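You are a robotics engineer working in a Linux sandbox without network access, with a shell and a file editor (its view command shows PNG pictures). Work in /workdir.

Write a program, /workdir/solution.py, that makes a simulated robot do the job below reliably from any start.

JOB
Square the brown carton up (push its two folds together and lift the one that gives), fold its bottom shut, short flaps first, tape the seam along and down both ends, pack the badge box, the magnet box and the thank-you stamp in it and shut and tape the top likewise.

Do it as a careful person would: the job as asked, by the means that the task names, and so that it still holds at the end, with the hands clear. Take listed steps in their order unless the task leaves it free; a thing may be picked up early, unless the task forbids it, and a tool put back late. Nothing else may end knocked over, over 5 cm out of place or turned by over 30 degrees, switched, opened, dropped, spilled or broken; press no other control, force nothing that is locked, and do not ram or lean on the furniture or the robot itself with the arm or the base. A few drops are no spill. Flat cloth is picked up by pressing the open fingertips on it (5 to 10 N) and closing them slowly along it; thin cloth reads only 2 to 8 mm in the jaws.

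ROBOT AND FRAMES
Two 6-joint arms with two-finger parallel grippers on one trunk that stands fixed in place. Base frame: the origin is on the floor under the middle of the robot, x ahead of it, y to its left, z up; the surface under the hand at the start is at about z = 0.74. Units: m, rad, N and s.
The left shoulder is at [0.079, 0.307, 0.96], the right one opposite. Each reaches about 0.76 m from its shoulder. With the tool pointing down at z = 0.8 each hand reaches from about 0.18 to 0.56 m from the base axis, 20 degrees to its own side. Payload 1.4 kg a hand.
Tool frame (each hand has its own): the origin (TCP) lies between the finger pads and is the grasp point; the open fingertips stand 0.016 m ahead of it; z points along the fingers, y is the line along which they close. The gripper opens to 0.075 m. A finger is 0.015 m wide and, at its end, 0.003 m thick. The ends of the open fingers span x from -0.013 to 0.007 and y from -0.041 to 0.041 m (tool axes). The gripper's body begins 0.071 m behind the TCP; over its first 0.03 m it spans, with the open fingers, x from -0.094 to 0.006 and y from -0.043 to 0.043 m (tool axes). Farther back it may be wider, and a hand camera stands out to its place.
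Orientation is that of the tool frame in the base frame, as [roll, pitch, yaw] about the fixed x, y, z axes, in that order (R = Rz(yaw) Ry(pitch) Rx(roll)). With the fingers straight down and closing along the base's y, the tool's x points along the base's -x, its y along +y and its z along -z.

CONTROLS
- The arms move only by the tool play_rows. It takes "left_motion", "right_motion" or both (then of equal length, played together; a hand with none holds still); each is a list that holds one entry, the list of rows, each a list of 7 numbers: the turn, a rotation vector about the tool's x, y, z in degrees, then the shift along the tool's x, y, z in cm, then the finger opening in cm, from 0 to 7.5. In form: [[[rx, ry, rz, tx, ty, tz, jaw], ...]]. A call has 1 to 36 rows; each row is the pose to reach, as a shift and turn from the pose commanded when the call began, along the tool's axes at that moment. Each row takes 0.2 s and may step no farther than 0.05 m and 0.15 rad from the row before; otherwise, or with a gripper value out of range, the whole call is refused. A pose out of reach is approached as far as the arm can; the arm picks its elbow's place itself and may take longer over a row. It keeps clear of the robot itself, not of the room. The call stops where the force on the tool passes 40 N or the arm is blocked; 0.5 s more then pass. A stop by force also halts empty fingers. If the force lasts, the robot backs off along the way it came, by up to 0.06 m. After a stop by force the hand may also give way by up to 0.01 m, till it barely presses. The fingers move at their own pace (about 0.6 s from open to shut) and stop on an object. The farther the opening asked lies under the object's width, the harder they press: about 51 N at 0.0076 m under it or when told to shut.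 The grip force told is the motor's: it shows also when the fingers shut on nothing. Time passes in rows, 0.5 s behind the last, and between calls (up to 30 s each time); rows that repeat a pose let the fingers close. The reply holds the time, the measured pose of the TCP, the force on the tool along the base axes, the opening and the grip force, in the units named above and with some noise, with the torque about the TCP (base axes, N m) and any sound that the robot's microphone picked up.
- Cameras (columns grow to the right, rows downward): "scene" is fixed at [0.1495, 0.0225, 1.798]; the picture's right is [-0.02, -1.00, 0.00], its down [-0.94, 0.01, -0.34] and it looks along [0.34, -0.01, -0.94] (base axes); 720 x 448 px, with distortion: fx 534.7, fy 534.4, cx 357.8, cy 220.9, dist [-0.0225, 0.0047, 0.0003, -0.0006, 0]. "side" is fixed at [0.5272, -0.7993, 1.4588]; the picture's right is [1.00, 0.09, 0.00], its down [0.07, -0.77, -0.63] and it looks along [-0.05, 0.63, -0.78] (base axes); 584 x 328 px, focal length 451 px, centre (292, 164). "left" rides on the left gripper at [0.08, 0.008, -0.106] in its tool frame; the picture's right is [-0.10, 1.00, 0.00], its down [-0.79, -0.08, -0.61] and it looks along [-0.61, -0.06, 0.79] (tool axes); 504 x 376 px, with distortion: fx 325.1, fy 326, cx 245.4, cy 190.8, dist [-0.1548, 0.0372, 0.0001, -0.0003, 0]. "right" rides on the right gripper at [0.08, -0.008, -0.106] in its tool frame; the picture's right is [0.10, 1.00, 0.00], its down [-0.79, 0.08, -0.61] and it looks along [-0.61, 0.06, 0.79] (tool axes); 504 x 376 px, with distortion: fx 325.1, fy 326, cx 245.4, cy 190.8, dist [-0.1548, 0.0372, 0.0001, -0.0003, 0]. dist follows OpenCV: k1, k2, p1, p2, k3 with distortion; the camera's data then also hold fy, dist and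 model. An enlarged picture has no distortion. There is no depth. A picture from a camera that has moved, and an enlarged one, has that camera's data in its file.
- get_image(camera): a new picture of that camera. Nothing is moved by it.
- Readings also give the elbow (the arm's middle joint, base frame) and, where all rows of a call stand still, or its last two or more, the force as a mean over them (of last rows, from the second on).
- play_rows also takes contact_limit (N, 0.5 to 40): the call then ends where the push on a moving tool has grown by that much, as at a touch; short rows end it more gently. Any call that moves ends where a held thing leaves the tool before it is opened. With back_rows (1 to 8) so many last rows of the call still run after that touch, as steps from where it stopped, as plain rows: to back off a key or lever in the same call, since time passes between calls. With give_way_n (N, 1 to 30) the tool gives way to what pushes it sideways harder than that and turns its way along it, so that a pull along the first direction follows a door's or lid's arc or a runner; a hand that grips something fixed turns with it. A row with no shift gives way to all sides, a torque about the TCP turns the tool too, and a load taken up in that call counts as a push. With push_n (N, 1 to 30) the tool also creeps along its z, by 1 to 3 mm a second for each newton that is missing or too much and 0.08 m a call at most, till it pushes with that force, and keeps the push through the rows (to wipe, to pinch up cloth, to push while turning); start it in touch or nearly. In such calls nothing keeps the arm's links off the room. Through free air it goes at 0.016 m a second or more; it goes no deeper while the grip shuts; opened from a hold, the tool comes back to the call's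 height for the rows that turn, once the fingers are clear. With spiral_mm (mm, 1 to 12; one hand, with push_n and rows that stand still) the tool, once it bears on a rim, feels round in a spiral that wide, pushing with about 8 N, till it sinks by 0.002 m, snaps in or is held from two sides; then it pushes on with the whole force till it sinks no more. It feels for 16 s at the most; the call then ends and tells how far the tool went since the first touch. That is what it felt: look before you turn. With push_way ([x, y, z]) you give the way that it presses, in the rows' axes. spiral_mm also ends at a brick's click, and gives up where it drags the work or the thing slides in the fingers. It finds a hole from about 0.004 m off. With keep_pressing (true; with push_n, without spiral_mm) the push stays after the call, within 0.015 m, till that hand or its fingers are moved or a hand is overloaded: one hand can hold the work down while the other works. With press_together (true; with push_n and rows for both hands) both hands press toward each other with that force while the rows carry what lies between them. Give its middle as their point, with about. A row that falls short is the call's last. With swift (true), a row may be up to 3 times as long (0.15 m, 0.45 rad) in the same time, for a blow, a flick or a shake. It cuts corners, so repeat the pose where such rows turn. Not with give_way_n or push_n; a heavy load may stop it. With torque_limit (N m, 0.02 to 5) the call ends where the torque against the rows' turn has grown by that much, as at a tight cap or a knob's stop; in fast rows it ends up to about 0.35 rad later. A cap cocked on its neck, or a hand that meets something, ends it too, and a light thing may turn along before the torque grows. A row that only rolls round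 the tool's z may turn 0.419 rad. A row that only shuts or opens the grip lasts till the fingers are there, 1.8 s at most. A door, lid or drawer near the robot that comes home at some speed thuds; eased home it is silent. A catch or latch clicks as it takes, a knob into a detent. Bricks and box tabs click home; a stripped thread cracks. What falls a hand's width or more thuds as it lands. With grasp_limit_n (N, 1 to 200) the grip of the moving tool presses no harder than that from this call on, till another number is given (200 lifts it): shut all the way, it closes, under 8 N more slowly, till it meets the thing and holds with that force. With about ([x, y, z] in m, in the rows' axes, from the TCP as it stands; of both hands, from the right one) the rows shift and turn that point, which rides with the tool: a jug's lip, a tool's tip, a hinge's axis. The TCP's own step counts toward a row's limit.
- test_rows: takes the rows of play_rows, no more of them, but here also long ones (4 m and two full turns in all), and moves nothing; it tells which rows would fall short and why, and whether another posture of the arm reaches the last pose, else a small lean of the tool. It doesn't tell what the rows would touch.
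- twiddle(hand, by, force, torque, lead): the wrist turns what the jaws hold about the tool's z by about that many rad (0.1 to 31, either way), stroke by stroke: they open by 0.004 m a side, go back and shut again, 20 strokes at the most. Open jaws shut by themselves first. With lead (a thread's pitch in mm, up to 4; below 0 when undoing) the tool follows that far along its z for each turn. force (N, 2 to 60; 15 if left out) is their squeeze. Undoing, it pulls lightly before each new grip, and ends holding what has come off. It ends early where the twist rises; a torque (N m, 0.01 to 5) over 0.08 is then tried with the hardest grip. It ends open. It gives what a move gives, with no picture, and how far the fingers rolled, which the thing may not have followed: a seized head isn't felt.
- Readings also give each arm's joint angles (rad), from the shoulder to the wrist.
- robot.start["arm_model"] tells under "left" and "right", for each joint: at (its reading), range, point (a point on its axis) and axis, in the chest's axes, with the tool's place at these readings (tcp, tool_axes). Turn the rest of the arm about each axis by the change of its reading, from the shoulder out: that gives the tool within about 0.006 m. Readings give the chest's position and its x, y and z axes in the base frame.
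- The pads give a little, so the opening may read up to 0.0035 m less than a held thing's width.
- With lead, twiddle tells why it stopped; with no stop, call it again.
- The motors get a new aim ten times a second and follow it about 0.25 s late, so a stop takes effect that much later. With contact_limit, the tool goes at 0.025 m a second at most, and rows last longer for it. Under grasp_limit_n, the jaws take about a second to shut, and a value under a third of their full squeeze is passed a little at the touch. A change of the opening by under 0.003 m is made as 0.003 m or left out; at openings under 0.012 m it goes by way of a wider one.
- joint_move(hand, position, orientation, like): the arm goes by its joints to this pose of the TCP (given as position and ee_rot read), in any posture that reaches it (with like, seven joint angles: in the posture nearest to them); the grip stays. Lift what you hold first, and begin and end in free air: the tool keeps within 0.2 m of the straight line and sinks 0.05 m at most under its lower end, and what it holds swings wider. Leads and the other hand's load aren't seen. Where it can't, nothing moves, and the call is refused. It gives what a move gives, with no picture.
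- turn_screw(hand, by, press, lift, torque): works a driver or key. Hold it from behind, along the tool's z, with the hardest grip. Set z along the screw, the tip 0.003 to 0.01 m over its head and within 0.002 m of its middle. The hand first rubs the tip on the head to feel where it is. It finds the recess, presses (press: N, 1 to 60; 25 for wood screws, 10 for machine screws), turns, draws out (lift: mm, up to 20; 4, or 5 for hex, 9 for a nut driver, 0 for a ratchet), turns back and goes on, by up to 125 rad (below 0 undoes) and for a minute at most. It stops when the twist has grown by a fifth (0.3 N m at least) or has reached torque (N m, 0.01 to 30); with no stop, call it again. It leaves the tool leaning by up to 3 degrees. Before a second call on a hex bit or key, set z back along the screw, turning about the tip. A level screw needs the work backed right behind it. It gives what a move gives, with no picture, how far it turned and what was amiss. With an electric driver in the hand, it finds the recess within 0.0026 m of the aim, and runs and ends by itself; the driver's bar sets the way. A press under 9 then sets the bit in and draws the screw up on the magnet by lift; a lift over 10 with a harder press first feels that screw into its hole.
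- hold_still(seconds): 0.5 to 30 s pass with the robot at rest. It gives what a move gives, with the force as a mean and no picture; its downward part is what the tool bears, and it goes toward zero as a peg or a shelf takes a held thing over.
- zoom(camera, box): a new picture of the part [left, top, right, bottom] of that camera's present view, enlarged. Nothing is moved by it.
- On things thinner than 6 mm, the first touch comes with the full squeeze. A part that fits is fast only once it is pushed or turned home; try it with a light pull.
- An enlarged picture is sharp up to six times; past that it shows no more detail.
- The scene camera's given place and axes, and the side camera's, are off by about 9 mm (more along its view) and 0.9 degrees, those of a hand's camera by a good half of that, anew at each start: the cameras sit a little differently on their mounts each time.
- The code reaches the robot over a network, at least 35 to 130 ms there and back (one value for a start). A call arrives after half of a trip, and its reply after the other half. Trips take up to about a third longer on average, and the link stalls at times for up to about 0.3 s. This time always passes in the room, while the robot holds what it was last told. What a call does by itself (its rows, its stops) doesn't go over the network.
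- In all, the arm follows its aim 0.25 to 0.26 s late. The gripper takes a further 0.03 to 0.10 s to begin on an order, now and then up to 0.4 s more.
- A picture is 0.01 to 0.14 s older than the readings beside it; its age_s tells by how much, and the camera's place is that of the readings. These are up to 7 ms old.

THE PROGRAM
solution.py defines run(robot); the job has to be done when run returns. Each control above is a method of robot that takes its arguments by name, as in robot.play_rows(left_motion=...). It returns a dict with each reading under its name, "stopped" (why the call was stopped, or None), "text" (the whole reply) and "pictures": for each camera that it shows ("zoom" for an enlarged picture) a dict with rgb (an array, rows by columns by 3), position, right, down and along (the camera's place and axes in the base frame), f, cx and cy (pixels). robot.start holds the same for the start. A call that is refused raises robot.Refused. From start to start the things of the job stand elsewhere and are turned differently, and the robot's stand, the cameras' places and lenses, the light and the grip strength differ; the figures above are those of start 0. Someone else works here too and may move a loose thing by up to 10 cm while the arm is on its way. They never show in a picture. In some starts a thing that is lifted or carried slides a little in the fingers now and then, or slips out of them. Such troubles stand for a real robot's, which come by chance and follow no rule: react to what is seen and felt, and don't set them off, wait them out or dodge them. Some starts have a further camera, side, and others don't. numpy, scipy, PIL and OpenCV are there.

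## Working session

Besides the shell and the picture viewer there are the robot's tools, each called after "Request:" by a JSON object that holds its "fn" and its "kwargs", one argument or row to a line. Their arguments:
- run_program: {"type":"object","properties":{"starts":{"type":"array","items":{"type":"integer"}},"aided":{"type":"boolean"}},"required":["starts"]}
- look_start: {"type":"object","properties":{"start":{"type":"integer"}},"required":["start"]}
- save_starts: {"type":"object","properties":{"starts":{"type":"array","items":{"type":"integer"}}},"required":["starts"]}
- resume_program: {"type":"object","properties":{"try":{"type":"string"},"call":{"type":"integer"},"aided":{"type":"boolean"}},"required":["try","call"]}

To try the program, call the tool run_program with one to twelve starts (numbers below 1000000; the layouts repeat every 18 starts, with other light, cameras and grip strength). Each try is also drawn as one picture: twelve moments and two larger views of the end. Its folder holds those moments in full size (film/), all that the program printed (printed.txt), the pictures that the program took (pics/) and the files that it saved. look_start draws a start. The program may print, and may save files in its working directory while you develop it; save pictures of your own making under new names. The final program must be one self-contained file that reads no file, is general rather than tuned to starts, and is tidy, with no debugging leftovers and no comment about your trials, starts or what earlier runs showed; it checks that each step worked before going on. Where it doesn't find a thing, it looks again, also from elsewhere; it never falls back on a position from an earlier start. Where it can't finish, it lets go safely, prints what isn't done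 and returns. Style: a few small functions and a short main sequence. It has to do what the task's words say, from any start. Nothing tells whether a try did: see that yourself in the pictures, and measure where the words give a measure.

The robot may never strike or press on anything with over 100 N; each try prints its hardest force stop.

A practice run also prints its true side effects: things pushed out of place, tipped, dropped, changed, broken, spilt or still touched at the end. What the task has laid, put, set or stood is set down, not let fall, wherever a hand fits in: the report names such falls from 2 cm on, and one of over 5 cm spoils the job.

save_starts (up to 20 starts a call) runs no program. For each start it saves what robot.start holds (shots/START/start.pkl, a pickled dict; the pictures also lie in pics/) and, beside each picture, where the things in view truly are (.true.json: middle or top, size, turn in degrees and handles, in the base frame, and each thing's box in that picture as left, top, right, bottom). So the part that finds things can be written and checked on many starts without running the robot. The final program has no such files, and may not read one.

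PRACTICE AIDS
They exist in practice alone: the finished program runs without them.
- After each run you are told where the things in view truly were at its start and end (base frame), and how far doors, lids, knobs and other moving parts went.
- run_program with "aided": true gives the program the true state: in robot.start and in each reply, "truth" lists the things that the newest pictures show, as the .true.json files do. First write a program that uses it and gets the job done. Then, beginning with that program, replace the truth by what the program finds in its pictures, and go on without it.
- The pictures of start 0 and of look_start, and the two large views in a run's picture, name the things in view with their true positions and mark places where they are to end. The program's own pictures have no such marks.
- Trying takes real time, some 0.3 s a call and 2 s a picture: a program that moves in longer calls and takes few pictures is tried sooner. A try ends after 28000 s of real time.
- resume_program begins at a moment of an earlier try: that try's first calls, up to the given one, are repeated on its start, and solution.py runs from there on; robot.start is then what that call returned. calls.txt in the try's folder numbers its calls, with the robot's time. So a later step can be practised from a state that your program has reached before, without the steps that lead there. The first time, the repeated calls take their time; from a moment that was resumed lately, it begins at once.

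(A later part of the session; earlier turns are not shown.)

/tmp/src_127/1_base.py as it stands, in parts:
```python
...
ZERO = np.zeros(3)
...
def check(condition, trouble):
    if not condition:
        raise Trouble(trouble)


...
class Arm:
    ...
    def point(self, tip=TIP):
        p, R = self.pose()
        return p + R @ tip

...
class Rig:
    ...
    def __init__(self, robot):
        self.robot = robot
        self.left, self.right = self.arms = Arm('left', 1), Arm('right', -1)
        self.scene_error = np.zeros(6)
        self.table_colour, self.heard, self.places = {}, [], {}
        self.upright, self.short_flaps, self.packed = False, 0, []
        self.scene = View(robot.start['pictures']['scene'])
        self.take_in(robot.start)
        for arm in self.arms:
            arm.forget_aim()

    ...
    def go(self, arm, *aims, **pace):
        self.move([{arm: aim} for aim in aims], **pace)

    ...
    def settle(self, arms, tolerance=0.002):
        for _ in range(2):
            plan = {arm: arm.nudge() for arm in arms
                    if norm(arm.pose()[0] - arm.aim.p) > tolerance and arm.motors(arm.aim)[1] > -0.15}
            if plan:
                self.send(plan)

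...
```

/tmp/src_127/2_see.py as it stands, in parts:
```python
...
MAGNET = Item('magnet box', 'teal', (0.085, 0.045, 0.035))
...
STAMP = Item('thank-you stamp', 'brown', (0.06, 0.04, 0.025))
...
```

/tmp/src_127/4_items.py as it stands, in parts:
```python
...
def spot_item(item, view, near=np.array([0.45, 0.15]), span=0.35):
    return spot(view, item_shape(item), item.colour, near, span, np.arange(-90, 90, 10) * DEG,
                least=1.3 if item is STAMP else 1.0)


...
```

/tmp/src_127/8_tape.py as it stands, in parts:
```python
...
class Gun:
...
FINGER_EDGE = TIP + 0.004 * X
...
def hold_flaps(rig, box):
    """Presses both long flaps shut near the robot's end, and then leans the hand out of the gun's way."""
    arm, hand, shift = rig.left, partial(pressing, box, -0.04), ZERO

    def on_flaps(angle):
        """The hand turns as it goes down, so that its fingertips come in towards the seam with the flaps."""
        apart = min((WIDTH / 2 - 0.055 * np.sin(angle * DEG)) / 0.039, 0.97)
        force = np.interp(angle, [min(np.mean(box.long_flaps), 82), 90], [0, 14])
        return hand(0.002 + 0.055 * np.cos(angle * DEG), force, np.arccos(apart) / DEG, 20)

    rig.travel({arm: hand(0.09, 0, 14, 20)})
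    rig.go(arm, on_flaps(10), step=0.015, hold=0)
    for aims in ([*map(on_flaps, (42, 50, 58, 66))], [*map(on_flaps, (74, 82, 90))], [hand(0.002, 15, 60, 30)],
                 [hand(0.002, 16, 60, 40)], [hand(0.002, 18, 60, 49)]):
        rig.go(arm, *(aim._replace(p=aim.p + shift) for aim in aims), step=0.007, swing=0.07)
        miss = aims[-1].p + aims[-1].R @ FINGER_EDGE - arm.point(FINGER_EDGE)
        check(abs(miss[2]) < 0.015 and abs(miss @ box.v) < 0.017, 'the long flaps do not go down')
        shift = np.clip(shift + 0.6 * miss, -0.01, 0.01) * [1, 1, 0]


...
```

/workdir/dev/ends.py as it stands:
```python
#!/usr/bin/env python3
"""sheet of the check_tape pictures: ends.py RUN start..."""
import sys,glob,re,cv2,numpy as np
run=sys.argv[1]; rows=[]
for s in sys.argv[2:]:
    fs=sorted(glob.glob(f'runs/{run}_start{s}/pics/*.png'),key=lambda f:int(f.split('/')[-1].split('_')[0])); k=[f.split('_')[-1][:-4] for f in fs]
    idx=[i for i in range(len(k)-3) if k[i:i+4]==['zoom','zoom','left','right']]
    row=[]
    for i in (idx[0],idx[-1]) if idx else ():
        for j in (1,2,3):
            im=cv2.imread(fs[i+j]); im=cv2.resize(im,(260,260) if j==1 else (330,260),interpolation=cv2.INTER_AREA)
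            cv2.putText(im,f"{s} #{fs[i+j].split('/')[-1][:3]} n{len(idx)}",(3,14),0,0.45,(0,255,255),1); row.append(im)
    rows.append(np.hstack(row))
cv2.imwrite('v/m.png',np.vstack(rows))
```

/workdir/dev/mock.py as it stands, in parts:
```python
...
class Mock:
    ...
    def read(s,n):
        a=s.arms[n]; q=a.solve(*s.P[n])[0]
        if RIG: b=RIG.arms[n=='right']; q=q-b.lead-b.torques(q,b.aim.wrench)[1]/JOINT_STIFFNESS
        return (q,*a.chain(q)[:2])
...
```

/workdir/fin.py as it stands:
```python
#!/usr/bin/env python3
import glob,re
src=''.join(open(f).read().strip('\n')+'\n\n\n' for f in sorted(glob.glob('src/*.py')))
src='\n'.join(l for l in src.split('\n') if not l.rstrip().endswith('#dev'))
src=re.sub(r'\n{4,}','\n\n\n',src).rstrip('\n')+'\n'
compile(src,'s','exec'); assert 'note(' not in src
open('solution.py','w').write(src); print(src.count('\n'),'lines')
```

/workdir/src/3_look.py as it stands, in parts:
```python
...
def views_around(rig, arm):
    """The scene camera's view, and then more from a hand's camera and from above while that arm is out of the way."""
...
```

```bash
cd /workdir && python3 - <<'E'
def sub(path,a,b):
    s=open(path).read(); assert s.count(a)==1,(path,a,s.count(a)); open(path,'w').write(s.replace(a,b))
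sub('src/8_tape.py','''    arm, hand, shift = rig.left, partial(pressing, box, -0.04), ZERO
''','''    arm, hand, shifts = rig.left, partial(pressing, box, -0.04), [rig.flap_shift]
''')
sub('src/8_tape.py','''    rig.go(arm, on_flaps(10), step=0.015, hold=0)
''','''    rig.go(arm, on_flaps(10)._replace(p=on_flaps(10).p + shifts[0]), step=0.015)
    rig.settle([arm])
''')
sub('src/8_tape.py','''        rig.go(arm, *(aim._replace(p=aim.p + shift) for aim in aims), step=0.007, swing=0.07)
        miss = aims[-1].p + aims[-1].R @ FINGER_EDGE - arm.point(FINGER_EDGE)
        check(abs(miss[2]) < 0.015 and abs(miss @ box.v) < 0.017, 'the long flaps do not go down')
        shift = np.clip(shift + 0.6 * miss, -0.01, 0.01) * [1, 1, 0]
''','''        rig.go(arm, *(aim._replace(p=aim.p + shifts[-1]) for aim in aims), step=0.007, swing=0.07)
        miss = aims[-1].p + aims[-1].R @ FINGER_EDGE - arm.point(FINGER_EDGE)
        shifts.append(np.clip(shifts[-1] + 0.6 * miss, -0.01, 0.01) * [1, 1, 0])
        rig.flap_shift = shifts[1]  # A finger that misses its flap lets the other flap push the hand aside.
        check(abs(miss[2]) < 0.015 and abs(miss @ box.v) < 0.017, 'the long flaps do not go down')
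''')
sub('src/1_base.py','''        self.upright, self.short_flaps, self.packed = False, 0, []
''','''        self.upright, self.short_flaps, self.flap_shift, self.packed = False, 0, ZERO, []
''')
E
cat mk.py | head -40; grep -n "pickle\|__dict__\|vars(" dev/*.py | head
```

```text
#!/usr/bin/env python3
# mk.py [-r RUN[_startN] STEP] [-s "steps"] [-t tries] [extra files]
import sys,glob,pickle,os,argparse
a=argparse.ArgumentParser(); a.add_argument('-r',nargs=2); a.add_argument('-s'); a.add_argument('-u'); a.add_argument('-t',type=int); a.add_argument('files',nargs='*'); a=a.parse_args()
src=''.join(open(f).read() for f in sorted(glob.glob('src/*.py'))+['dev/wrap.py']+a.files)
if a.s: src+='\nSTEPS=%r\n'%a.s.split()
if a.u: src+='\nSTEPS=STEPS[:STEPS.index(%r)+1]\n'%a.u
if a.t: src+='\nTRIES=%d\n'%a.t
if a.r:
    r,*st=a.r[0].split(':'); d=glob.glob('runs/%03d_start%s'%(int(r),st[0] if st else '*'))[0]; n,b=pickle.load(open(d+'/snaps.pkl','rb'))[a.r[1]]; src+='\nRESUME=%r\n'%b; print(os.path.basename(d),'call',n)
compile(src,'s','exec'); open('solution.py','w').write(src)
dev/base.py:1:import numpy as np, json, pickle, time
dev/flapdata.py:21:pickle.dump(out,open('/workdir/dev/flaps.pkl','wb')); print(len(out),len({o['run'].split(':')[1] for o in out}),sum(o['who']=='find_box' for o in out))
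dev/mock.py:2:import sys,os,pickle,inspect
dev/mock.py:4:START=pickle.load(open(f'/workdir/shots/{ST}/start.pkl','rb')); LAY=pickle.load(open('/workdir/dev/lay.pkl','rb'))[ST]
dev/mock.py:17:            for n,a in zip(s.arms,pickle.loads(RESUME)[1]['arms']): s.P[n]=a['sent']
dev/off.py:7:    L=[e for e in pickle.load(open(d+'/log.pkl','rb')) if e and e['tag']=='pic']
dev/off2.py:1:import glob,os,json,pickle,sys,time
dev/off2.py:29:LAY=pickle.load(open('/workdir/dev/lay.pkl','rb'))
dev/off2.py:33:    d=rundir(r); P=pickle.load(open(d+'/pics.pkl','rb'))
dev/off2.py:44:    d,state,name=pickle.loads(pickle.load(open(rundir(r)+'/snaps.pkl','rb'))[step][1]); A=Arm('left',1),Arm('right',-1)
```

```bash
cd /workdir && ./mk.py -r 128:85 tape -s "tape"
```

```text
128_start85 call 191
```

Request:
{"fn": "resume_program", "kwargs": {
  "try": "128_start85",
  "call": 191,
  "aided": true
}}

```text
start 85: the program ran to its end; ended at 309 s after 10 calls; force stops 0; side effects: order tape gun is still touched; picture: runs/129_start85/film.png
truly, at the start (base frame, m): brown carton middle [0.513, -0.089, 0.742], turned -95.0 degrees; badge box middle [0.316, 0.065, 0.755], turned -110.0 degrees; brown carton inside top [0.469, -0.085, 0.818], turned -95.0 degrees; magnet box middle [0.428, 0.133, 0.757], turned -24.0 degrees; thank-you stamp middle [0.549, 0.076, 0.752], turned 171.0 degrees; brown carton back bottom flap middle [0.412, -0.231, 0.751], turned to 0.0 degrees (shut 90.0, open 0.0); brown carton front bottom flap middle [0.425, -0.081, 0.742], turned to 0.0 degrees (shut 90.0, open 0.0); brown carton left bottom flap middle [0.432, -0.047, 0.748], turned to 0.0 degrees (shut 90.0, open 0.0); brown carton right bottom flap middle [0.413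, -0.266, 0.744], turned to -0.0 degrees (shut 90.0, open 0.0); brown carton back wall middle [0.501, -0.238, 0.751], turned to 178.0 degrees (shut 90.0, open 0.0); brown carton left wall middle [0.516, -0.054, 0.748], turned to 2.0 degrees (shut 90.0, open 0.0); brown carton right wall middle [0.498, -0.273, 0.744], turned to 2.0 degrees (shut 90.0, open 0.0); brown carton back top flap middle [0.589, -0.245, 0.751], turned to 0.0 degrees (shut 90.0, open 0.0); brown carton front top flap middle [0.602, -0.096, 0.742], turned to 0.0 degrees (shut 90.0, open 0.0); brown carton left top flap middle [0.601, -0.061, 0.748], turned to 0.0 degrees (shut 90.0, open 0.0); brown carton right top flap middle [0.583, -0.28, 0.744], turned to -0.0 degrees (shut 90.0, open 0.0)
truly, at the end (base frame, m): brown carton middle [0.335, 0.042, 0.866], turned -162.0 degrees; badge box middle [0.383, 0.324, 0.755], turned -180.0 degrees; brown carton inside top [0.358, -0.031, 0.911], turned -162.0 degrees; magnet box middle [0.277, 0.325, 0.757], turned -12.0 degrees; thank-you stamp middle [0.486, 0.327, 0.752], turned -179.0 degrees; teal tape gun middle [0.33, -0.369, 1.06], turned 0.0 degrees; brown carton back bottom flap middle [0.367, -0.081, 0.944], turned to 45.3 degrees (shut 90.0, open 0.0); brown carton back wall middle [0.376, -0.106, 0.866], turned to 92.6 degrees (shut 90.0, open 0.0); brown carton right bottom flap middle [0.285, -0.057, 0.909], turned to 96.0 degrees (shut 90.0, open 0.0); brown carton right wall middle [0.249, -0.067, 0.866], turned to 87.4 degrees (shut 90.0, open 0.0); brown carton front bottom flap middle [0.343, 0.016, 0.944], turned to 44.3 degrees (shut 90.0, open 0.0); brown carton back top flap middle [0.376, -0.106, 0.778], turned to -0.2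 degrees (shut 90.0, open 0.0); brown carton right top flap middle [0.249, -0.067, 0.782], turned to -0.0 degrees (shut 90.0, open 0.0); brown carton left bottom flap middle [0.425, -0.008, 0.908], turned to 97.7 degrees (shut 90.0, open 0.0); brown carton front top flap middle [0.335, 0.041, 0.778], turned to 1.7 degrees (shut 90.0, open 0.0)
truly, parts that move: brown carton back bottom flap turns from 90 (shut) to 0 (open) degrees: 0 at the start, -19.9 to 90.5 on the way, 45.3 at the end; brown carton front bottom flap turns from 90 (shut) to 0 (open) degrees: 0 at the start, -1.5 to 89.2 on the way, 44.3 at the end; brown carton left bottom flap turns from 90 (shut) to 0 (open) degrees: 0 at the start, 0 to 167.8 on the way, 97.7 at the end; brown carton right bottom flap turns from 90 (shut) to 0 (open) degrees: -0 at the start, -0 to 166.5 on the way, 96 at the end; brown carton back wall turns from 90 (shut) to 0 (open) degrees: 178 at the start, 45 to 178 on the way, 92.6 at the end; brown carton left wall turns from 90 (shut) to 0 (open) degrees: 2 at the start, 2 to 135 on the way, 87.4 at the end; brown carton right wall turns from 90 (shut) to 0 (open) degrees: 2 at the start, 2 to 135 on the way, 87.4 at the end; brown carton back top flap turns from 90 (shut) to 0 (open) degrees: 0 at the start, -0.7 to 7.3 on the way, -0.2 at the end
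```

```bash
cd /workdir && tail -22 runs/129_start85/log.txt | cut -c1-220; cat runs/129_start85/printed.txt | tail; grep -n "RESUME" -A14 dev/wrap.py | head -60
```

```text
#200 309s rest C[350 -27 866] el-90 az18 W87 B98/96/44/45 T0/0/2/0
#201 pic scene find_box
  box [351 -27] [18 89 3 95 95 51 50] 0.7 0.86 true C[350 -27 866] el-90 az18 W87 B98/96/44/45 T0/0/2/0
  flaps [95. 95. 46. 47.]
== CRASH Traceback (most recent call last):
  File "solution.py", line 1900, in run
    if not attempt(rig,globals()[name.rstrip('0123456789')],globals().get('TRIES',7)): log('== FAILED',name); break
           ~~~~~~~^^^^^^^^^^^^^^^^^^^^^^^^^^^^^^^^^^^^^^^^^^^^^^^^^^^^^^^^^^^^^^^^^^^
  File "solution.py", line 1776, in attempt
    step(rig)
    ~~~~^^^^^
  File "solution.py", line 1633, in tape
    lay_tape(rig, Gun(rig))
    ~~~~~~~~^^^^^^^^^^^^^^^
  File "solution.py", line 1590, in lay_tape
    hold_flaps(rig, box)
    ~~~~~~~~~~^^^^^^^^^^
  File "solution.py", line 1460, in hold_flaps
    arm, hand, shifts = rig.left, partial(pressing, box, -0.04), [rig.flap_shift]
                                                                  ^^^^^^^^^^^^^^
AttributeError: 'Rig' object has no attribute 'flap_shift'

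80:    if 'RESUME' in globals():
81:        d,state,name=pickle.loads(RESUME); D.update(d); D['pics']=[]; rig=Rig.__new__(Rig); rig.robot=P; rig.left,rig.right=rig.arms=Arm('left',1),Arm('right',-1)
82-        for a,st in zip(rig.arms,state.pop('arms')): a.__dict__.update(st); a.aim=Aim(*a.aim)
83-        v=View.__new__(View); v.__dict__.update(state.pop('scene')); v.warm=np.zeros(v.warm); rig.scene=v; rig.upright=False; rig.packed=[]; rig.short_flaps=95 if name.startswith(('fold_long_flaps','tape')) else 0; rig.__dict__.update(state); first=STEPS.index(name) if name in STEPS else 0
84-    else: rig=Rig(P)
85-    RIG=rig; snaps={}
86-    def snap(name):
87-        st={k:v for k,v in rig.__dict__.items() if k not in('robot','left','right','arms','scene','heard')}; st['heard']=[]
88-        st['arms']=[{**{k:v for k,v in a.__dict__.items() if k!='home'},'aim':tuple(a.aim)} for a in rig.arms]
89-        st['scene']={**{k:getattr(rig.scene,k) for k in('K','p','R','given','table','arm')},'warm':rig.scene.warm.shape}
90-        snaps[name]=(D['n'],pickle.dumps(({k:D[k] for k in('n','T','gauge','gp','t')},st,name))); pickle.dump(snaps,open('snaps.pkl','wb')); pickle.dump(D['pics'],open('pics.pkl','wb'))
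91-    try:
92-        for name in STEPS[first:]:
93-            snap(name); log(f"== {name} #{D['n']} {D['t']:.0f}s",box_line())
94-            if not attempt(rig,globals()[name.rstrip('0123456789')],globals().get('TRIES',7)): log('== FAILED',name); break
95-        else: snap('end'); log(f"== end #{D['n']} {D['t']:.0f}s",box_line())
```

```bash
cd /workdir && sed -i 's/rig.packed=\[\]; rig.short_flaps/rig.packed=[]; rig.flap_shift=ZERO; rig.short_flaps/' dev/wrap.py && ./mk.py -r 128:85 tape -s "tape"
```

```text
128_start85 call 191
```

Request:
{"fn": "resume_program", "kwargs": {
  "try": "128_start85",
  "call": 191,
  "aided": true
}}

```text
start 85: the program ran to its end; ended at 452 s after 105 calls; force stops 0; side effects: none; picture: runs/130_start85/film.png
truly, at the start (base frame, m): brown carton middle [0.513, -0.089, 0.742], turned -95.0 degrees; badge box middle [0.316, 0.065, 0.755], turned -110.0 degrees; brown carton inside top [0.469, -0.085, 0.818], turned -95.0 degrees; magnet box middle [0.428, 0.133, 0.757], turned -24.0 degrees; thank-you stamp middle [0.549, 0.076, 0.752], turned 171.0 degrees; brown carton back bottom flap middle [0.412, -0.231, 0.751], turned to 0.0 degrees (shut 90.0, open 0.0); brown carton front bottom flap middle [0.425, -0.081, 0.742], turned to 0.0 degrees (shut 90.0, open 0.0); brown carton left bottom flap middle [0.432, -0.047, 0.748], turned to 0.0 degrees (shut 90.0, open 0.0); brown carton right bottom flap middle [0.413, -0.266, 0.744], turned to -0.0 degrees (shut 90.0, open 0.0); brown carton back wall middle [0.501, -0.238, 0.751], turned to 178.0 degrees (shut 90.0, open 0.0); brown carton left wall middle [0.516, -0.054, 0.748], turned to 2.0 degrees (shut 90.0, open 0.0); brown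 carton right wall middle [0.498, -0.273, 0.744], turned to 2.0 degrees (shut 90.0, open 0.0); brown carton back top flap middle [0.589, -0.245, 0.751], turned to 0.0 degrees (shut 90.0, open 0.0); brown carton front top flap middle [0.602, -0.096, 0.742], turned to 0.0 degrees (shut 90.0, open 0.0); brown carton left top flap middle [0.601, -0.061, 0.748], turned to 0.0 degrees (shut 90.0, open 0.0); brown carton right top flap middle [0.583, -0.28, 0.744], turned to -0.0 degrees (shut 90.0, open 0.0)
truly, at the end (base frame, m): brown carton middle [0.334, 0.042, 0.866], turned -163.0 degrees; badge box middle [0.383, 0.324, 0.755], turned -180.0 degrees; brown carton inside top [0.356, -0.031, 0.911], turned -163.0 degrees; thank-you stamp middle [0.486, 0.327, 0.752], turned -179.0 degrees; brown carton back wall middle [0.373, -0.106, 0.866], turned to 92.6 degrees (shut 90.0, open 0.0); brown carton back bottom flap middle [0.361, -0.07, 0.917], turned to 90.5 degrees (shut 90.0, open 0.0); brown carton right bottom flap middle [0.283, -0.055, 0.909], turned to 96.0 degrees (shut 90.0, open 0.0); teal tape gun middle [0.458, -0.467, 0.769], turned 31.0 degrees; brown carton right wall middle [0.246, -0.064, 0.866], turned to 87.4 degrees (shut 90.0, open 0.0); brown carton front bottom flap middle [0.345, 0.006, 0.917], turned to 90.5 degrees (shut 90.0, open 0.0); brown carton back top flap middle [0.372, -0.106, 0.778], turned to 1.3 degrees (shut 90.0, open 0.0); brown carton right top flap middle [0.246, -0.064, 0.782], turned to -0.0 degrees (shut 90.0, open 0.0); brown carton left bottom flap middle [0.424, -0.009, 0.908], turned to 97.7 degrees (shut 90.0, open 0.0); brown carton front top flap middle [0.334, 0.042, 0.778], turned to 0.3 degrees (shut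 90.0, open 0.0)
truly, parts that move: brown carton back bottom flap turns from 90 (shut) to 0 (open) degrees: 0 at the start, 0 to 90.5 on the way, 90.5 at the end; brown carton front bottom flap turns from 90 (shut) to 0 (open) degrees: 0 at the start, 0 to 90.5 on the way, 90.5 at the end; brown carton left bottom flap turns from 90 (shut) to 0 (open) degrees: 0 at the start, 0 to 97.7 on the way, 97.7 at the end; brown carton right bottom flap turns from 90 (shut) to 0 (open) degrees: -0 at the start, -0 to 96 on the way, 96 at the end; brown carton back wall turns from 90 (shut) to 0 (open) degrees: 178 at the start, 92.6 to 178 on the way, 92.6 at the end; brown carton left wall turns from 90 (shut) to 0 (open) degrees: 2 at the start, 2 to 87.4 on the way, 87.4 at the end; brown carton right wall turns from 90 (shut) to 0 (open) degrees: 2 at the start, 2 to 87.4 on the way, 87.4 at the end; brown carton back top flap turns from 90 (shut) to 0 (open) degrees: 0 at the start, -1.3 to 1.8 on the way, 1.3 at the end
```

```bash
cd /workdir && grep -n "hold_flaps\|TROUBLE\|==\|bare" runs/130_start85/log.txt | cut -c1-200
```

```text
1:== tape #191 297s C[351 -27 866] el-90 az18 W87 B95/94/43/45 T0/0/2/0
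18:#203 314s hold_flaps |l[314 -40 1009] e[-2 -1 1]1d F[-2 3 -3] g75 C[350 -27 866] el-90 az18 W87 B98/96/44/45 T0/0/2/0
19:#204 315s hold_flaps |l[313 -37 971] e[-4 2 -3]1d F[3 -3 2] g75 C[350 -28 866] el-90 az18 W87 B98/96/44/46 T0/0/1/0
20:#205 316s hold_flaps |l[317 -41 973] e[0 -2 -1]0d F[2 -3 2] g75 C[350 -28 866] el-90 az18 W87 B98/96/44/45 T0/0/1/0
21:#206 317s hold_flaps |l[318 -39 974] e[2 0 0]0d F[1 -1 0] g75 C[350 -28 866] el-90 az18 W87 B98/96/44/45 T0/0/1/0
22:#207 320s hold_flaps |l[315 -40 938] e[-1 1 -4]1d F[2 -2 4] g75 C[349 -25 866] el-90 az17 W87 B98/96/66/72 T0/0/1/0
23:#208 322s hold_flaps |l[315 -40 918] e[-1 2 -2]2d F[1 -2 16] g75 C[348 -25 866] el-90 az17 W87 B98/96/90/90 T0/0/2/0
24:#209 324s hold_flaps |l[312 -39 920] e[-4 4 -1]1d F[0 -1 16] g75 C[348 -23 866] el-90 az17 W87 B98/96/90/90 T0/0/3/-1
25:#210 325s hold_flaps |l[313 -39 921] e[-5 5 0]1d F[-2 -1 18] g75 C[348 -25 866] el-90 az17 W87 B98/96/90/90 T0/0/2/0
26:#211 326s hold_flaps |l[315 -40 920] e[-3 4 -1]1d F[0 -1 18] g75 C[348 -25 866] el-90 az17 W87 B98/96/90/90 T0/0/2/0
172:  bare [0. 0. 0.]
173:== end #296 452s C[348 -27 866] el-90 az17 W87 B98/96/90/90 T0/0/0/1
```

```bash
cd /workdir && cat > /tmp/probe.py <<'E'

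def probe(rig):
    for i, view in enumerate(views_around(rig, rig.left)):
        print(i, [None if p is None else p.round(3).tolist() for p in (spot_item(MAGNET, view), spot_item(STAMP, view))])
E
./mk.py -s probe /tmp/probe.py
```

```text
(no output)
```

Request:
{"fn": "resume_program", "kwargs": {
  "try": "127_start84",
  "call": 452,
  "aided": true
}}

```text
start 84: the program ran to its end; ended at 704 s after 19 calls; force stops 0; side effects: none; picture: runs/131_start84/film.png
truly, at the start (base frame, m): brown carton middle [0.426, -0.145, 0.742], turned -75.0 degrees; badge box middle [0.31, 0.207, 0.755], turned 26.0 degrees; brown carton inside top [0.383, -0.156, 0.818], turned -75.0 degrees; magnet box middle [0.451, 0.061, 0.757], turned 89.0 degrees; thank-you stamp middle [0.601, 0.12, 0.752], turned 119.0 degrees; brown carton left bottom flap middle [0.335, -0.132, 0.748], turned to 0.0 degrees (shut 90.0, open 0.0); brown carton front bottom flap middle [0.341, -0.167, 0.742], turned to 0.0 degrees (shut 90.0, open 0.0); brown carton left wall middle [0.418, -0.111, 0.748], turned to 2.0 degrees (shut 90.0, open 0.0); brown carton back bottom flap middle [0.379, -0.312, 0.751], turned to 0.0 degrees (shut 90.0, open 0.0); brown carton left top flap middle [0.5, -0.089, 0.748], turned to 0.0 degrees (shut 90.0, open 0.0); brown carton front top flap middle [0.512, -0.122, 0.742], turned to 0.0 degrees (shut 90.0, open 0.0); brown carton back wall middle [0.465, -0.29, 0.751], turned to 178.0 degrees (shut 90.0, open 0.0); brown carton back top flap middle [0.55, -0.267, 0.751], turned to 0.0 degrees (shut 90.0, open 0.0)
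truly, at the end (base frame, m): brown carton middle [0.357, 0.029, 0.792], turned 20.0 degrees; badge box middle [0.386, -0.018, 0.763], turned 22.0 degrees; brown carton inside top [0.383, -0.043, 0.748], turned 20.0 degrees; magnet box middle [0.378, 0.363, 0.757], turned -176.0 degrees; thank-you stamp middle [0.487, 0.325, 0.752], turned -179.0 degrees; brown carton front top flap middle [0.357, 0.029, 0.881], turned to -0.8 degrees (shut 90.0, open 0.0); brown carton left top flap middle [0.281, -0.08, 0.877], turned to -0.0 degrees (shut 90.0, open 0.0); brown carton right top flap middle [0.492, -0.004, 0.877], turned to 0.0 degrees (shut 90.0, open 0.0); brown carton back top flap middle [0.415, -0.112, 0.881], turned to 1.2 degrees (shut 90.0, open 0.0); brown carton left wall middle [0.281, -0.08, 0.792], turned to 87.4 degrees (shut 90.0, open 0.0); brown carton front bottom flap middle [0.37, -0.007, 0.742], turned to 90.4 degrees (shut 90.0, open 0.0); brown carton right wall middle [0.492, -0.004, 0.792], turned to 87.4 degrees (shut 90.0, open 0.0); brown carton left bottom flap middle [0.317, -0.066, 0.749], turned to 95.0 degrees (shut 90.0, open 0.0); brown carton back wall middle [0.416, -0.113, 0.792], turned to 92.6 degrees (shut 90.0, open 0.0); brown carton right bottom flap middle [0.456, -0.019, 0.748], turned to 93.1 degrees (shut 90.0, open 0.0); brown carton back bottom flap middle [0.403, -0.077, 0.742], turned to 90.4 degrees (shut 90.0, open 0.0)
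truly, parts that move: brown carton left bottom flap turns from 90 (shut) to 0 (open) degrees: 0 at the start, 0 to 167.1 on the way, 95 at the end; brown carton front bottom flap turns from 90 (shut) to 0 (open) degrees: 0 at the start, -1.5 to 90.5 on the way, 90.4 at the end; brown carton left wall turns from 90 (shut) to 0 (open) degrees: 2 at the start, 2 to 135 on the way, 87.4 at the end; brown carton back bottom flap turns from 90 (shut) to 0 (open) degrees: 0 at the start, -21.2 to 90.5 on the way, 90.4 at the end; brown carton left top flap turns from 90 (shut) to 0 (open) degrees: 0 at the start, 0 to 0 on the way, -0 at the end; brown carton front top flap turns from 90 (shut) to 0 (open) degrees: 0 at the start, -0.8 to 3.7 on the way, -0.8 at the end; brown carton back wall turns from 90 (shut) to 0 (open) degrees: 178 at the start, 45 to 178 on the way, 92.6 at the end; brown carton back top flap turns from 90 (shut) to 0 (open) degrees: 0 at the start, -0.5 to 7.2 on the way, 1.2 at the end
0 [None, [0.465, 0.335, 0.01]]
1 [None, [0.465, 0.335, 0.011]]
2 [None, None]
3 [None, [0.465, 0.334, 0.009]]
4 [None, [0.47, 0.327, -0.066]]
5 [None, [0.465, 0.335, 0.013]]
6 [[0.374, 0.359, 0.031], [0.477, 0.318, -0.023]]
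7 [None, [0.465, 0.334, 0.009]]
8 [None, None]
9 [None, [0.465, 0.334, 0.012]]
10 [[0.369, 0.365, 0.04], [0.474, 0.325, -0.045]]
11 [None, [0.465, 0.334, 0.012]]
12 [None, None]
```

```bash
cd /workdir && ./fin.py && awk 'length>120' solution.py; cp solution.py /tmp/solution_final_132.py; rm -rf /tmp/src_132; cp -r src /tmp/src_132; python3 dev/ends.py 127 82 83 85 86 87 88 89 && python3 -c "
import cv2; im=cv2.imread('v/m.png'); cv2.imwrite('v/m.png',cv2.resize(im,None,fx=0.75,fy=0.75,interpolation=cv2.INTER_AREA))"; sed -n '/^def hold_flaps/,/^def leave_flaps/p' solution.py
```

```text
1787 lines
def hold_flaps(rig, box):
    """Presses both long flaps shut near the robot's end, and then leans the hand out of the gun's way."""
    arm, hand, shifts = rig.left, partial(pressing, box, -0.04), [rig.flap_shift]

    def on_flaps(angle):
        """The hand turns as it goes down, so that its fingertips come in towards the seam with the flaps."""
        apart = min((WIDTH / 2 - 0.055 * np.sin(angle * DEG)) / 0.039, 0.97)
        force = np.interp(angle, [min(np.mean(box.long_flaps), 82), 90], [0, 14])
        return hand(0.002 + 0.055 * np.cos(angle * DEG), force, np.arccos(apart) / DEG, 20)

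    rig.travel({arm: hand(0.09, 0, 14, 20)})
    rig.go(arm, on_flaps(10)._replace(p=on_flaps(10).p + shifts[0]), step=0.015)
    rig.settle([arm])
    for aims in ([*map(on_flaps, (42, 50, 58, 66))], [*map(on_flaps, (74, 82, 90))], [hand(0.002, 15, 60, 30)],
                 [hand(0.002, 16, 60, 40)], [hand(0.002, 18, 60, 49)]):
        rig.go(arm, *(aim._replace(p=aim.p + shifts[-1]) for aim in aims), step=0.007, swing=0.07)
        miss = aims[-1].p + aims[-1].R @ FINGER_EDGE - arm.point(FINGER_EDGE)
        shifts.append(np.clip(shifts[-1] + 0.6 * miss, -0.01, 0.01) * [1, 1, 0])
        rig.flap_shift = shifts[1]  # A finger that misses its flap lets the other flap push the hand aside.
        check(abs(miss[2]) < 0.015 and abs(miss @ box.v) < 0.017, 'the long flaps do not go down')


def leave_flaps(rig, box):
```

View /workdir/v/m.png

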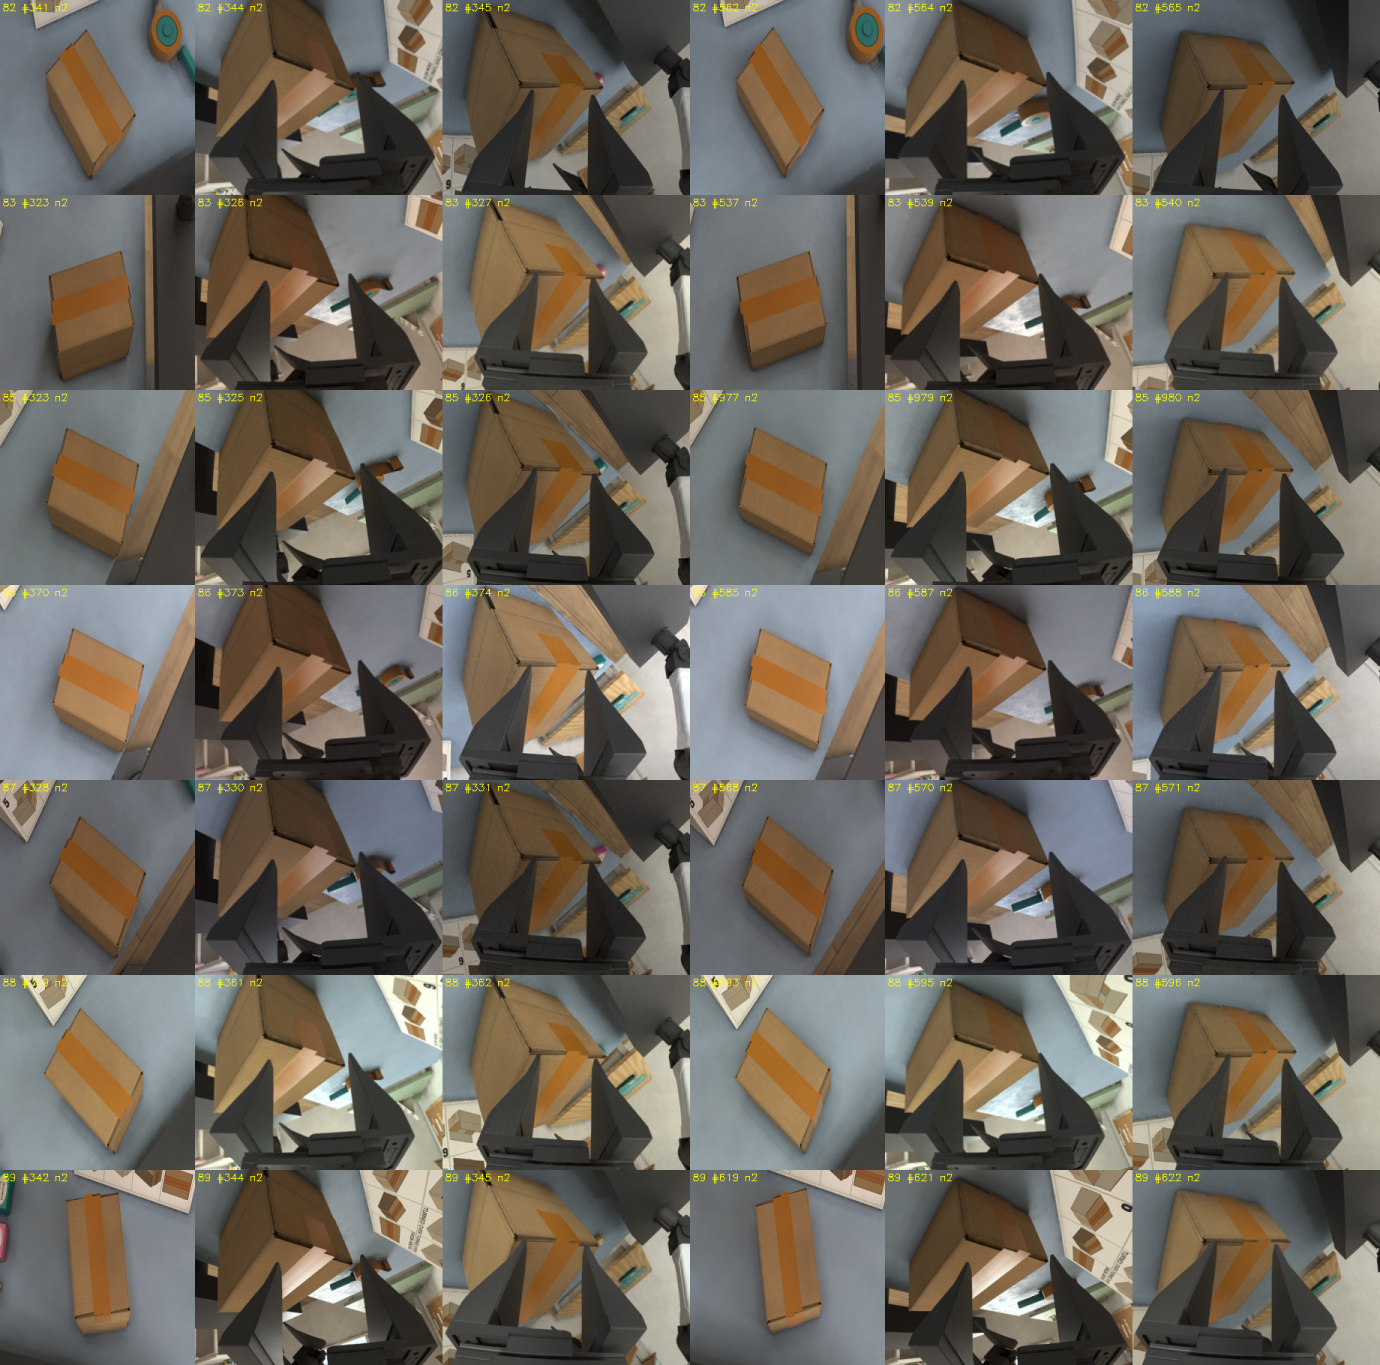

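Request:
{"fn": "run_program", "kwargs": {
  "starts": [90,91,92,93,94,95,96,97,98,99,100,101],
  "aided": false
}}

```text
start 90: the program ran to its end; ended at 802 s after 512 calls; force stops 0; side effects: none; picture: runs/132_start90/film.png
truly, at the start (base frame, m): brown carton middle [0.447, -0.207, 0.742], turned -91.0 degrees; badge box middle [0.318, 0.043, 0.755], turned 7.0 degrees; brown carton inside top [0.403, -0.206, 0.818], turned -91.0 degrees; magnet box middle [0.606, -0.003, 0.757], turned 60.0 degrees; thank-you stamp middle [0.43, -0.009, 0.752], turned -129.0 degrees; brown carton front bottom flap middle [0.358, -0.206, 0.742], turned to 0.0 degrees (shut 90.0, open 0.0); brown carton left bottom flap middle [0.363, -0.171, 0.748], turned to 0.0 degrees (shut 90.0, open 0.0); brown carton back bottom flap middle [0.356, -0.356, 0.751], turned to 0.0 degrees (shut 90.0, open 0.0); brown carton left wall middle [0.448, -0.172, 0.748], turned to 2.0 degrees (shut 90.0, open 0.0); brown carton right bottom flap middle [0.36, -0.391, 0.744], turned to -0.0 degrees (shut 90.0, open 0.0); brown carton back wall middle [0.445, -0.357, 0.751], turned to 178.0 degrees (shut 90.0, open 0.0); brown carton right wall middle [0.445, -0.392, 0.744], turned to 2.0 degrees (shut 90.0, open 0.0); brown carton left top flap middle [0.533, -0.173, 0.748], turned to 0.0 degrees (shut 90.0, open 0.0); brown carton front top flap middle [0.536, -0.208, 0.742], turned to 0.0 degrees (shut 90.0, open 0.0); brown carton back top flap middle [0.534, -0.358, 0.751], turned to 0.0 degrees (shut 90.0, open 0.0); teal tape gun middle [0.487, -0.532, 0.769], turned -9.0 degrees
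truly, at the end (base frame, m): brown carton middle [0.349, 0.03, 0.792], turned 20.0 degrees; badge box middle [0.377, -0.013, 0.761], turned 21.0 degrees; brown carton inside top [0.375, -0.042, 0.748], turned 20.0 degrees; magnet box middle [0.396, -0.068, 0.763], turned 21.0 degrees; thank-you stamp middle [0.376, -0.013, 0.788], turned -160.0 degrees; brown carton left top flap middle [0.308, -0.065, 0.834], turned to 97.9 degrees (shut 90.0, open 0.0); brown carton back top flap middle [0.394, -0.076, 0.843], turned to 90.5 degrees (shut 90.0, open 0.0); brown carton back wall middle [0.407, -0.112, 0.792], turned to 92.6 degrees (shut 90.0, open 0.0); brown carton left wall middle [0.273, -0.079, 0.792], turned to 87.4 degrees (shut 90.0, open 0.0); teal tape gun middle [0.487, -0.525, 0.769], turned -7.0 degrees; brown carton front top flap middle [0.362, -0.006, 0.843], turned to 90.5 degrees (shut 90.0, open 0.0); brown carton left bottom flap middle [0.308, -0.065, 0.747], turned to 92.7 degrees (shut 90.0, open 0.0)
truly, parts that move: brown carton front bottom flap turns from 90 (shut) to 0 (open) degrees: 0 at the start, -1.4 to 90.5 on the way, 90 at the end; brown carton left bottom flap turns from 90 (shut) to 0 (open) degrees: 0 at the start, 0 to 166.1 on the way, 92.7 at the end; brown carton back bottom flap turns from 90 (shut) to 0 (open) degrees: 0 at the start, -20.6 to 90.5 on the way, 90 at the end; brown carton left wall turns from 90 (shut) to 0 (open) degrees: 2 at the start, 2 to 135 on the way, 87.4 at the end; brown carton right bottom flap turns from 90 (shut) to 0 (open) degrees: -0 at the start, -0 to 167.6 on the way, 89.7 at the end; brown carton back wall turns from 90 (shut) to 0 (open) degrees: 178 at the start, 45 to 178 on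 the way, 92.6 at the end; brown carton right wall turns from 90 (shut) to 0 (open) degrees: 2 at the start, 2 to 135 on the way, 87.4 at the end; brown carton left top flap turns from 90 (shut) to 0 (open) degrees: 0 at the start, 0 to 167.1 on the way, 97.9 at the end
The carton is packed and taped shut.

start 91: the program ran to its end; ended at 797 s after 494 calls; force stops 0; side effects: none; picture: runs/132_start91/film.png
truly, at the start (base frame, m): brown carton middle [0.357, -0.127, 0.742], turned -89.0 degrees; badge box middle [0.262, 0.081, 0.755], turned 151.0 degrees; brown carton inside top [0.312, -0.127, 0.818], turned -89.0 degrees; magnet box middle [0.373, 0.115, 0.757], turned -135.0 degrees; thank-you stamp middle [0.578, -0.041, 0.752], turned -154.0 degrees; brown carton back bottom flap middle [0.269, -0.277, 0.751], turned to 0.0 degrees (shut 90.0, open 0.0); brown carton back wall middle [0.358, -0.277, 0.751], turned to 178.0 degrees (shut 90.0, open 0.0); brown carton front bottom flap middle [0.268, -0.128, 0.742], turned to 0.0 degrees (shut 90.0, open 0.0); brown carton back top flap middle [0.447, -0.276, 0.751], turned to 0.0 degrees (shut 90.0, open 0.0); brown carton left bottom flap middle [0.271, -0.092, 0.748], turned to 0.0 degrees (shut 90.0, open 0.0); brown carton left wall middle [0.356, -0.092, 0.748], turned to 2.0 degrees (shut 90.0, open 0.0); brown carton front top flap middle [0.445, -0.126, 0.742], turned to 0.0 degrees (shut 90.0, open 0.0); brown carton left top flap middle [0.441, -0.091, 0.748], turned to 0.0 degrees (shut 90.0, open 0.0); teal tape gun middle [0.479, -0.595, 0.769], turned 20.0 degrees
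truly, at the end (base frame, m): brown carton middle [0.355, 0.023, 0.792], turned 20.0 degrees; badge box middle [0.381, -0.019, 0.761], turned -158.0 degrees; brown carton inside top [0.381, -0.049, 0.748], turned 20.0 degrees; magnet box middle [0.402, -0.075, 0.763], turned -160.0 degrees; thank-you stamp middle [0.381, -0.022, 0.788], turned -160.0 degrees; brown carton left top flap middle [0.314, -0.071, 0.836], turned to 94.4 degrees (shut 90.0, open 0.0); brown carton back top flap middle [0.4, -0.083, 0.843], turned to 90.5 degrees (shut 90.0, open 0.0); brown carton back wall middle [0.413, -0.119, 0.792], turned to 92.6 degrees (shut 90.0, open 0.0); brown carton left wall middle [0.278, -0.086, 0.792], turned to 87.4 degrees (shut 90.0, open 0.0); teal tape gun middle [0.485, -0.603, 0.769], turned 22.0 degrees; brown carton front top flap middle [0.367, -0.013, 0.843], turned to 90.4 degrees (shut 90.0, open 0.0); brown carton left bottom flap middle [0.314, -0.071, 0.749], turned to 95.0 degrees (shut 90.0, open 0.0)
truly, parts that move: brown carton back bottom flap turns from 90 (shut) to 0 (open) degrees: 0 at the start, -21.8 to 90.6 on the way, 90 at the end; brown carton back wall turns from 90 (shut) to 0 (open) degrees: 178 at the start, 45 to 178 on the way, 92.6 at the end; brown carton front bottom flap turns from 90 (shut) to 0 (open) degrees: 0 at the start, -1.5 to 90.5 on the way, 90 at the end; brown carton back top flap turns from 90 (shut) to 0 (open) degrees: 0 at the start, -2.2 to 90.5 on the way, 90.5 at the end; brown carton left bottom flap turns from 90 (shut) to 0 (open) degrees: 0 at the start, 0 to 167.9 on the way, 95 at the end; brown carton left wall turns from 90 (shut) to 0 (open) degrees: 2 at the start, 2 to 135 on the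 way, 87.4 at the end; brown carton front top flap turns from 90 (shut) to 0 (open) degrees: 0 at the start, -0.9 to 90.4 on the way, 90.4 at the end; brown carton left top flap turns from 90 (shut) to 0 (open) degrees: 0 at the start, 0 to 163 on the way, 94.4 at the end
The carton is packed and taped shut.

start 92: the program ran to its end; ended at 953 s after 630 calls; force stops 0; side effects: none; picture: runs/132_start92/film.png
truly, at the start (base frame, m): brown carton middle [0.365, -0.061, 0.742], turned -92.0 degrees; badge box middle [0.228, 0.263, 0.755], turned -136.0 degrees; brown carton inside top [0.321, -0.06, 0.818], turned -92.0 degrees; magnet box middle [0.398, 0.149, 0.757], turned -85.0 degrees; thank-you stamp middle [0.436, 0.236, 0.752], turned -2.0 degrees; brown carton left bottom flap middle [0.282, -0.023, 0.748], turned to 0.0 degrees (shut 90.0, open 0.0); brown carton front bottom flap middle [0.276, -0.058, 0.742], turned to 0.0 degrees (shut 90.0, open 0.0); brown carton left wall middle [0.366, -0.026, 0.748], turned to 2.0 degrees (shut 90.0, open 0.0); brown carton back bottom flap middle [0.271, -0.208, 0.751], turned to 0.0 degrees (shut 90.0, open 0.0); brown carton back wall middle [0.36, -0.211, 0.751], turned to 178.0 degrees (shut 90.0, open 0.0); brown carton right bottom flap middle [0.273, -0.243, 0.744], turned to -0.0 degrees (shut 90.0, open 0.0); brown carton left top flap middle [0.451, -0.029, 0.748], turned to 0.0 degrees (shut 90.0, open 0.0); brown carton right wall middle [0.358, -0.246, 0.744], turned to 2.0 degrees (shut 90.0, open 0.0); brown carton front top flap middle [0.454, -0.065, 0.742], turned to 0.0 degrees (shut 90.0, open 0.0); brown carton back top flap middle [0.448, -0.214, 0.751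], turned to 0.0 degrees (shut 90.0, open 0.0); brown carton right top flap middle [0.443, -0.249, 0.744], turned to -0.0 degrees (shut 90.0, open 0.0)
truly, at the end (base frame, m): brown carton middle [0.354, 0.031, 0.792], turned 18.0 degrees; badge box middle [0.377, -0.012, 0.76], turned -156.0 degrees; brown carton inside top [0.378, -0.042, 0.748], turned 18.0 degrees; magnet box middle [0.4, -0.074, 0.763], turned 21.0 degrees; thank-you stamp middle [0.38, -0.013, 0.788], turned 18.0 degrees; teal tape gun middle [0.46, -0.493, 0.769], turned 13.0 degrees; brown carton left top flap middle [0.311, -0.063, 0.835], turned to 96.7 degrees (shut 90.0, open 0.0); brown carton back top flap middle [0.396, -0.077, 0.843], turned to 90.5 degrees (shut 90.0, open 0.0); brown carton back wall middle [0.408, -0.113, 0.792], turned to 92.6 degrees (shut 90.0, open 0.0); brown carton left wall middle [0.275, -0.076, 0.792], turned to 87.4 degrees (shut 90.0, open 0.0); brown carton front top flap middle [0.366, -0.005, 0.843], turned to 90.5 degrees (shut 90.0, open 0.0)
truly, parts that move: brown carton left bottom flap turns from 90 (shut) to 0 (open) degrees: 0 at the start, 0 to 172 on the way, 96.3 at the end; brown carton front bottom flap turns from 90 (shut) to 0 (open) degrees: 0 at the start, -1.5 to 90.6 on the way, 90 at the end; brown carton left wall turns from 90 (shut) to 0 (open) degrees: 2 at the start, 2 to 135 on the way, 87.4 at the end; brown carton back bottom flap turns from 90 (shut) to 0 (open) degrees: 0 at the start, -21.4 to 90.6 on the way, 90 at the end; brown carton back wall turns from 90 (shut) to 0 (open) degrees: 178 at the start, 45 to 178 on the way, 92.6 at the end; brown carton right bottom flap turns from 90 (shut) to 0 (open)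 degrees: -0 at the start, -0 to 172 on the way, 89.7 at the end; brown carton left top flap turns from 90 (shut) to 0 (open) degrees: 0 at the start, 0 to 167.5 on the way, 96.7 at the end; brown carton right wall turns from 90 (shut) to 0 (open) degrees: 2 at the start, 2 to 135 on the way, 87.4 at the end
pack: stopped in row 4 (left hand): the held thing left the tool; the commanded pose is now the measured one
tape: stopped in row 6 (right hand): the held thing left the tool; the commanded pose is now the measured one
The carton is packed and taped shut.

start 93: the program ran to its end; ended at 798 s after 505 calls; force stops 0; side effects: none; picture: runs/132_start93/film.png
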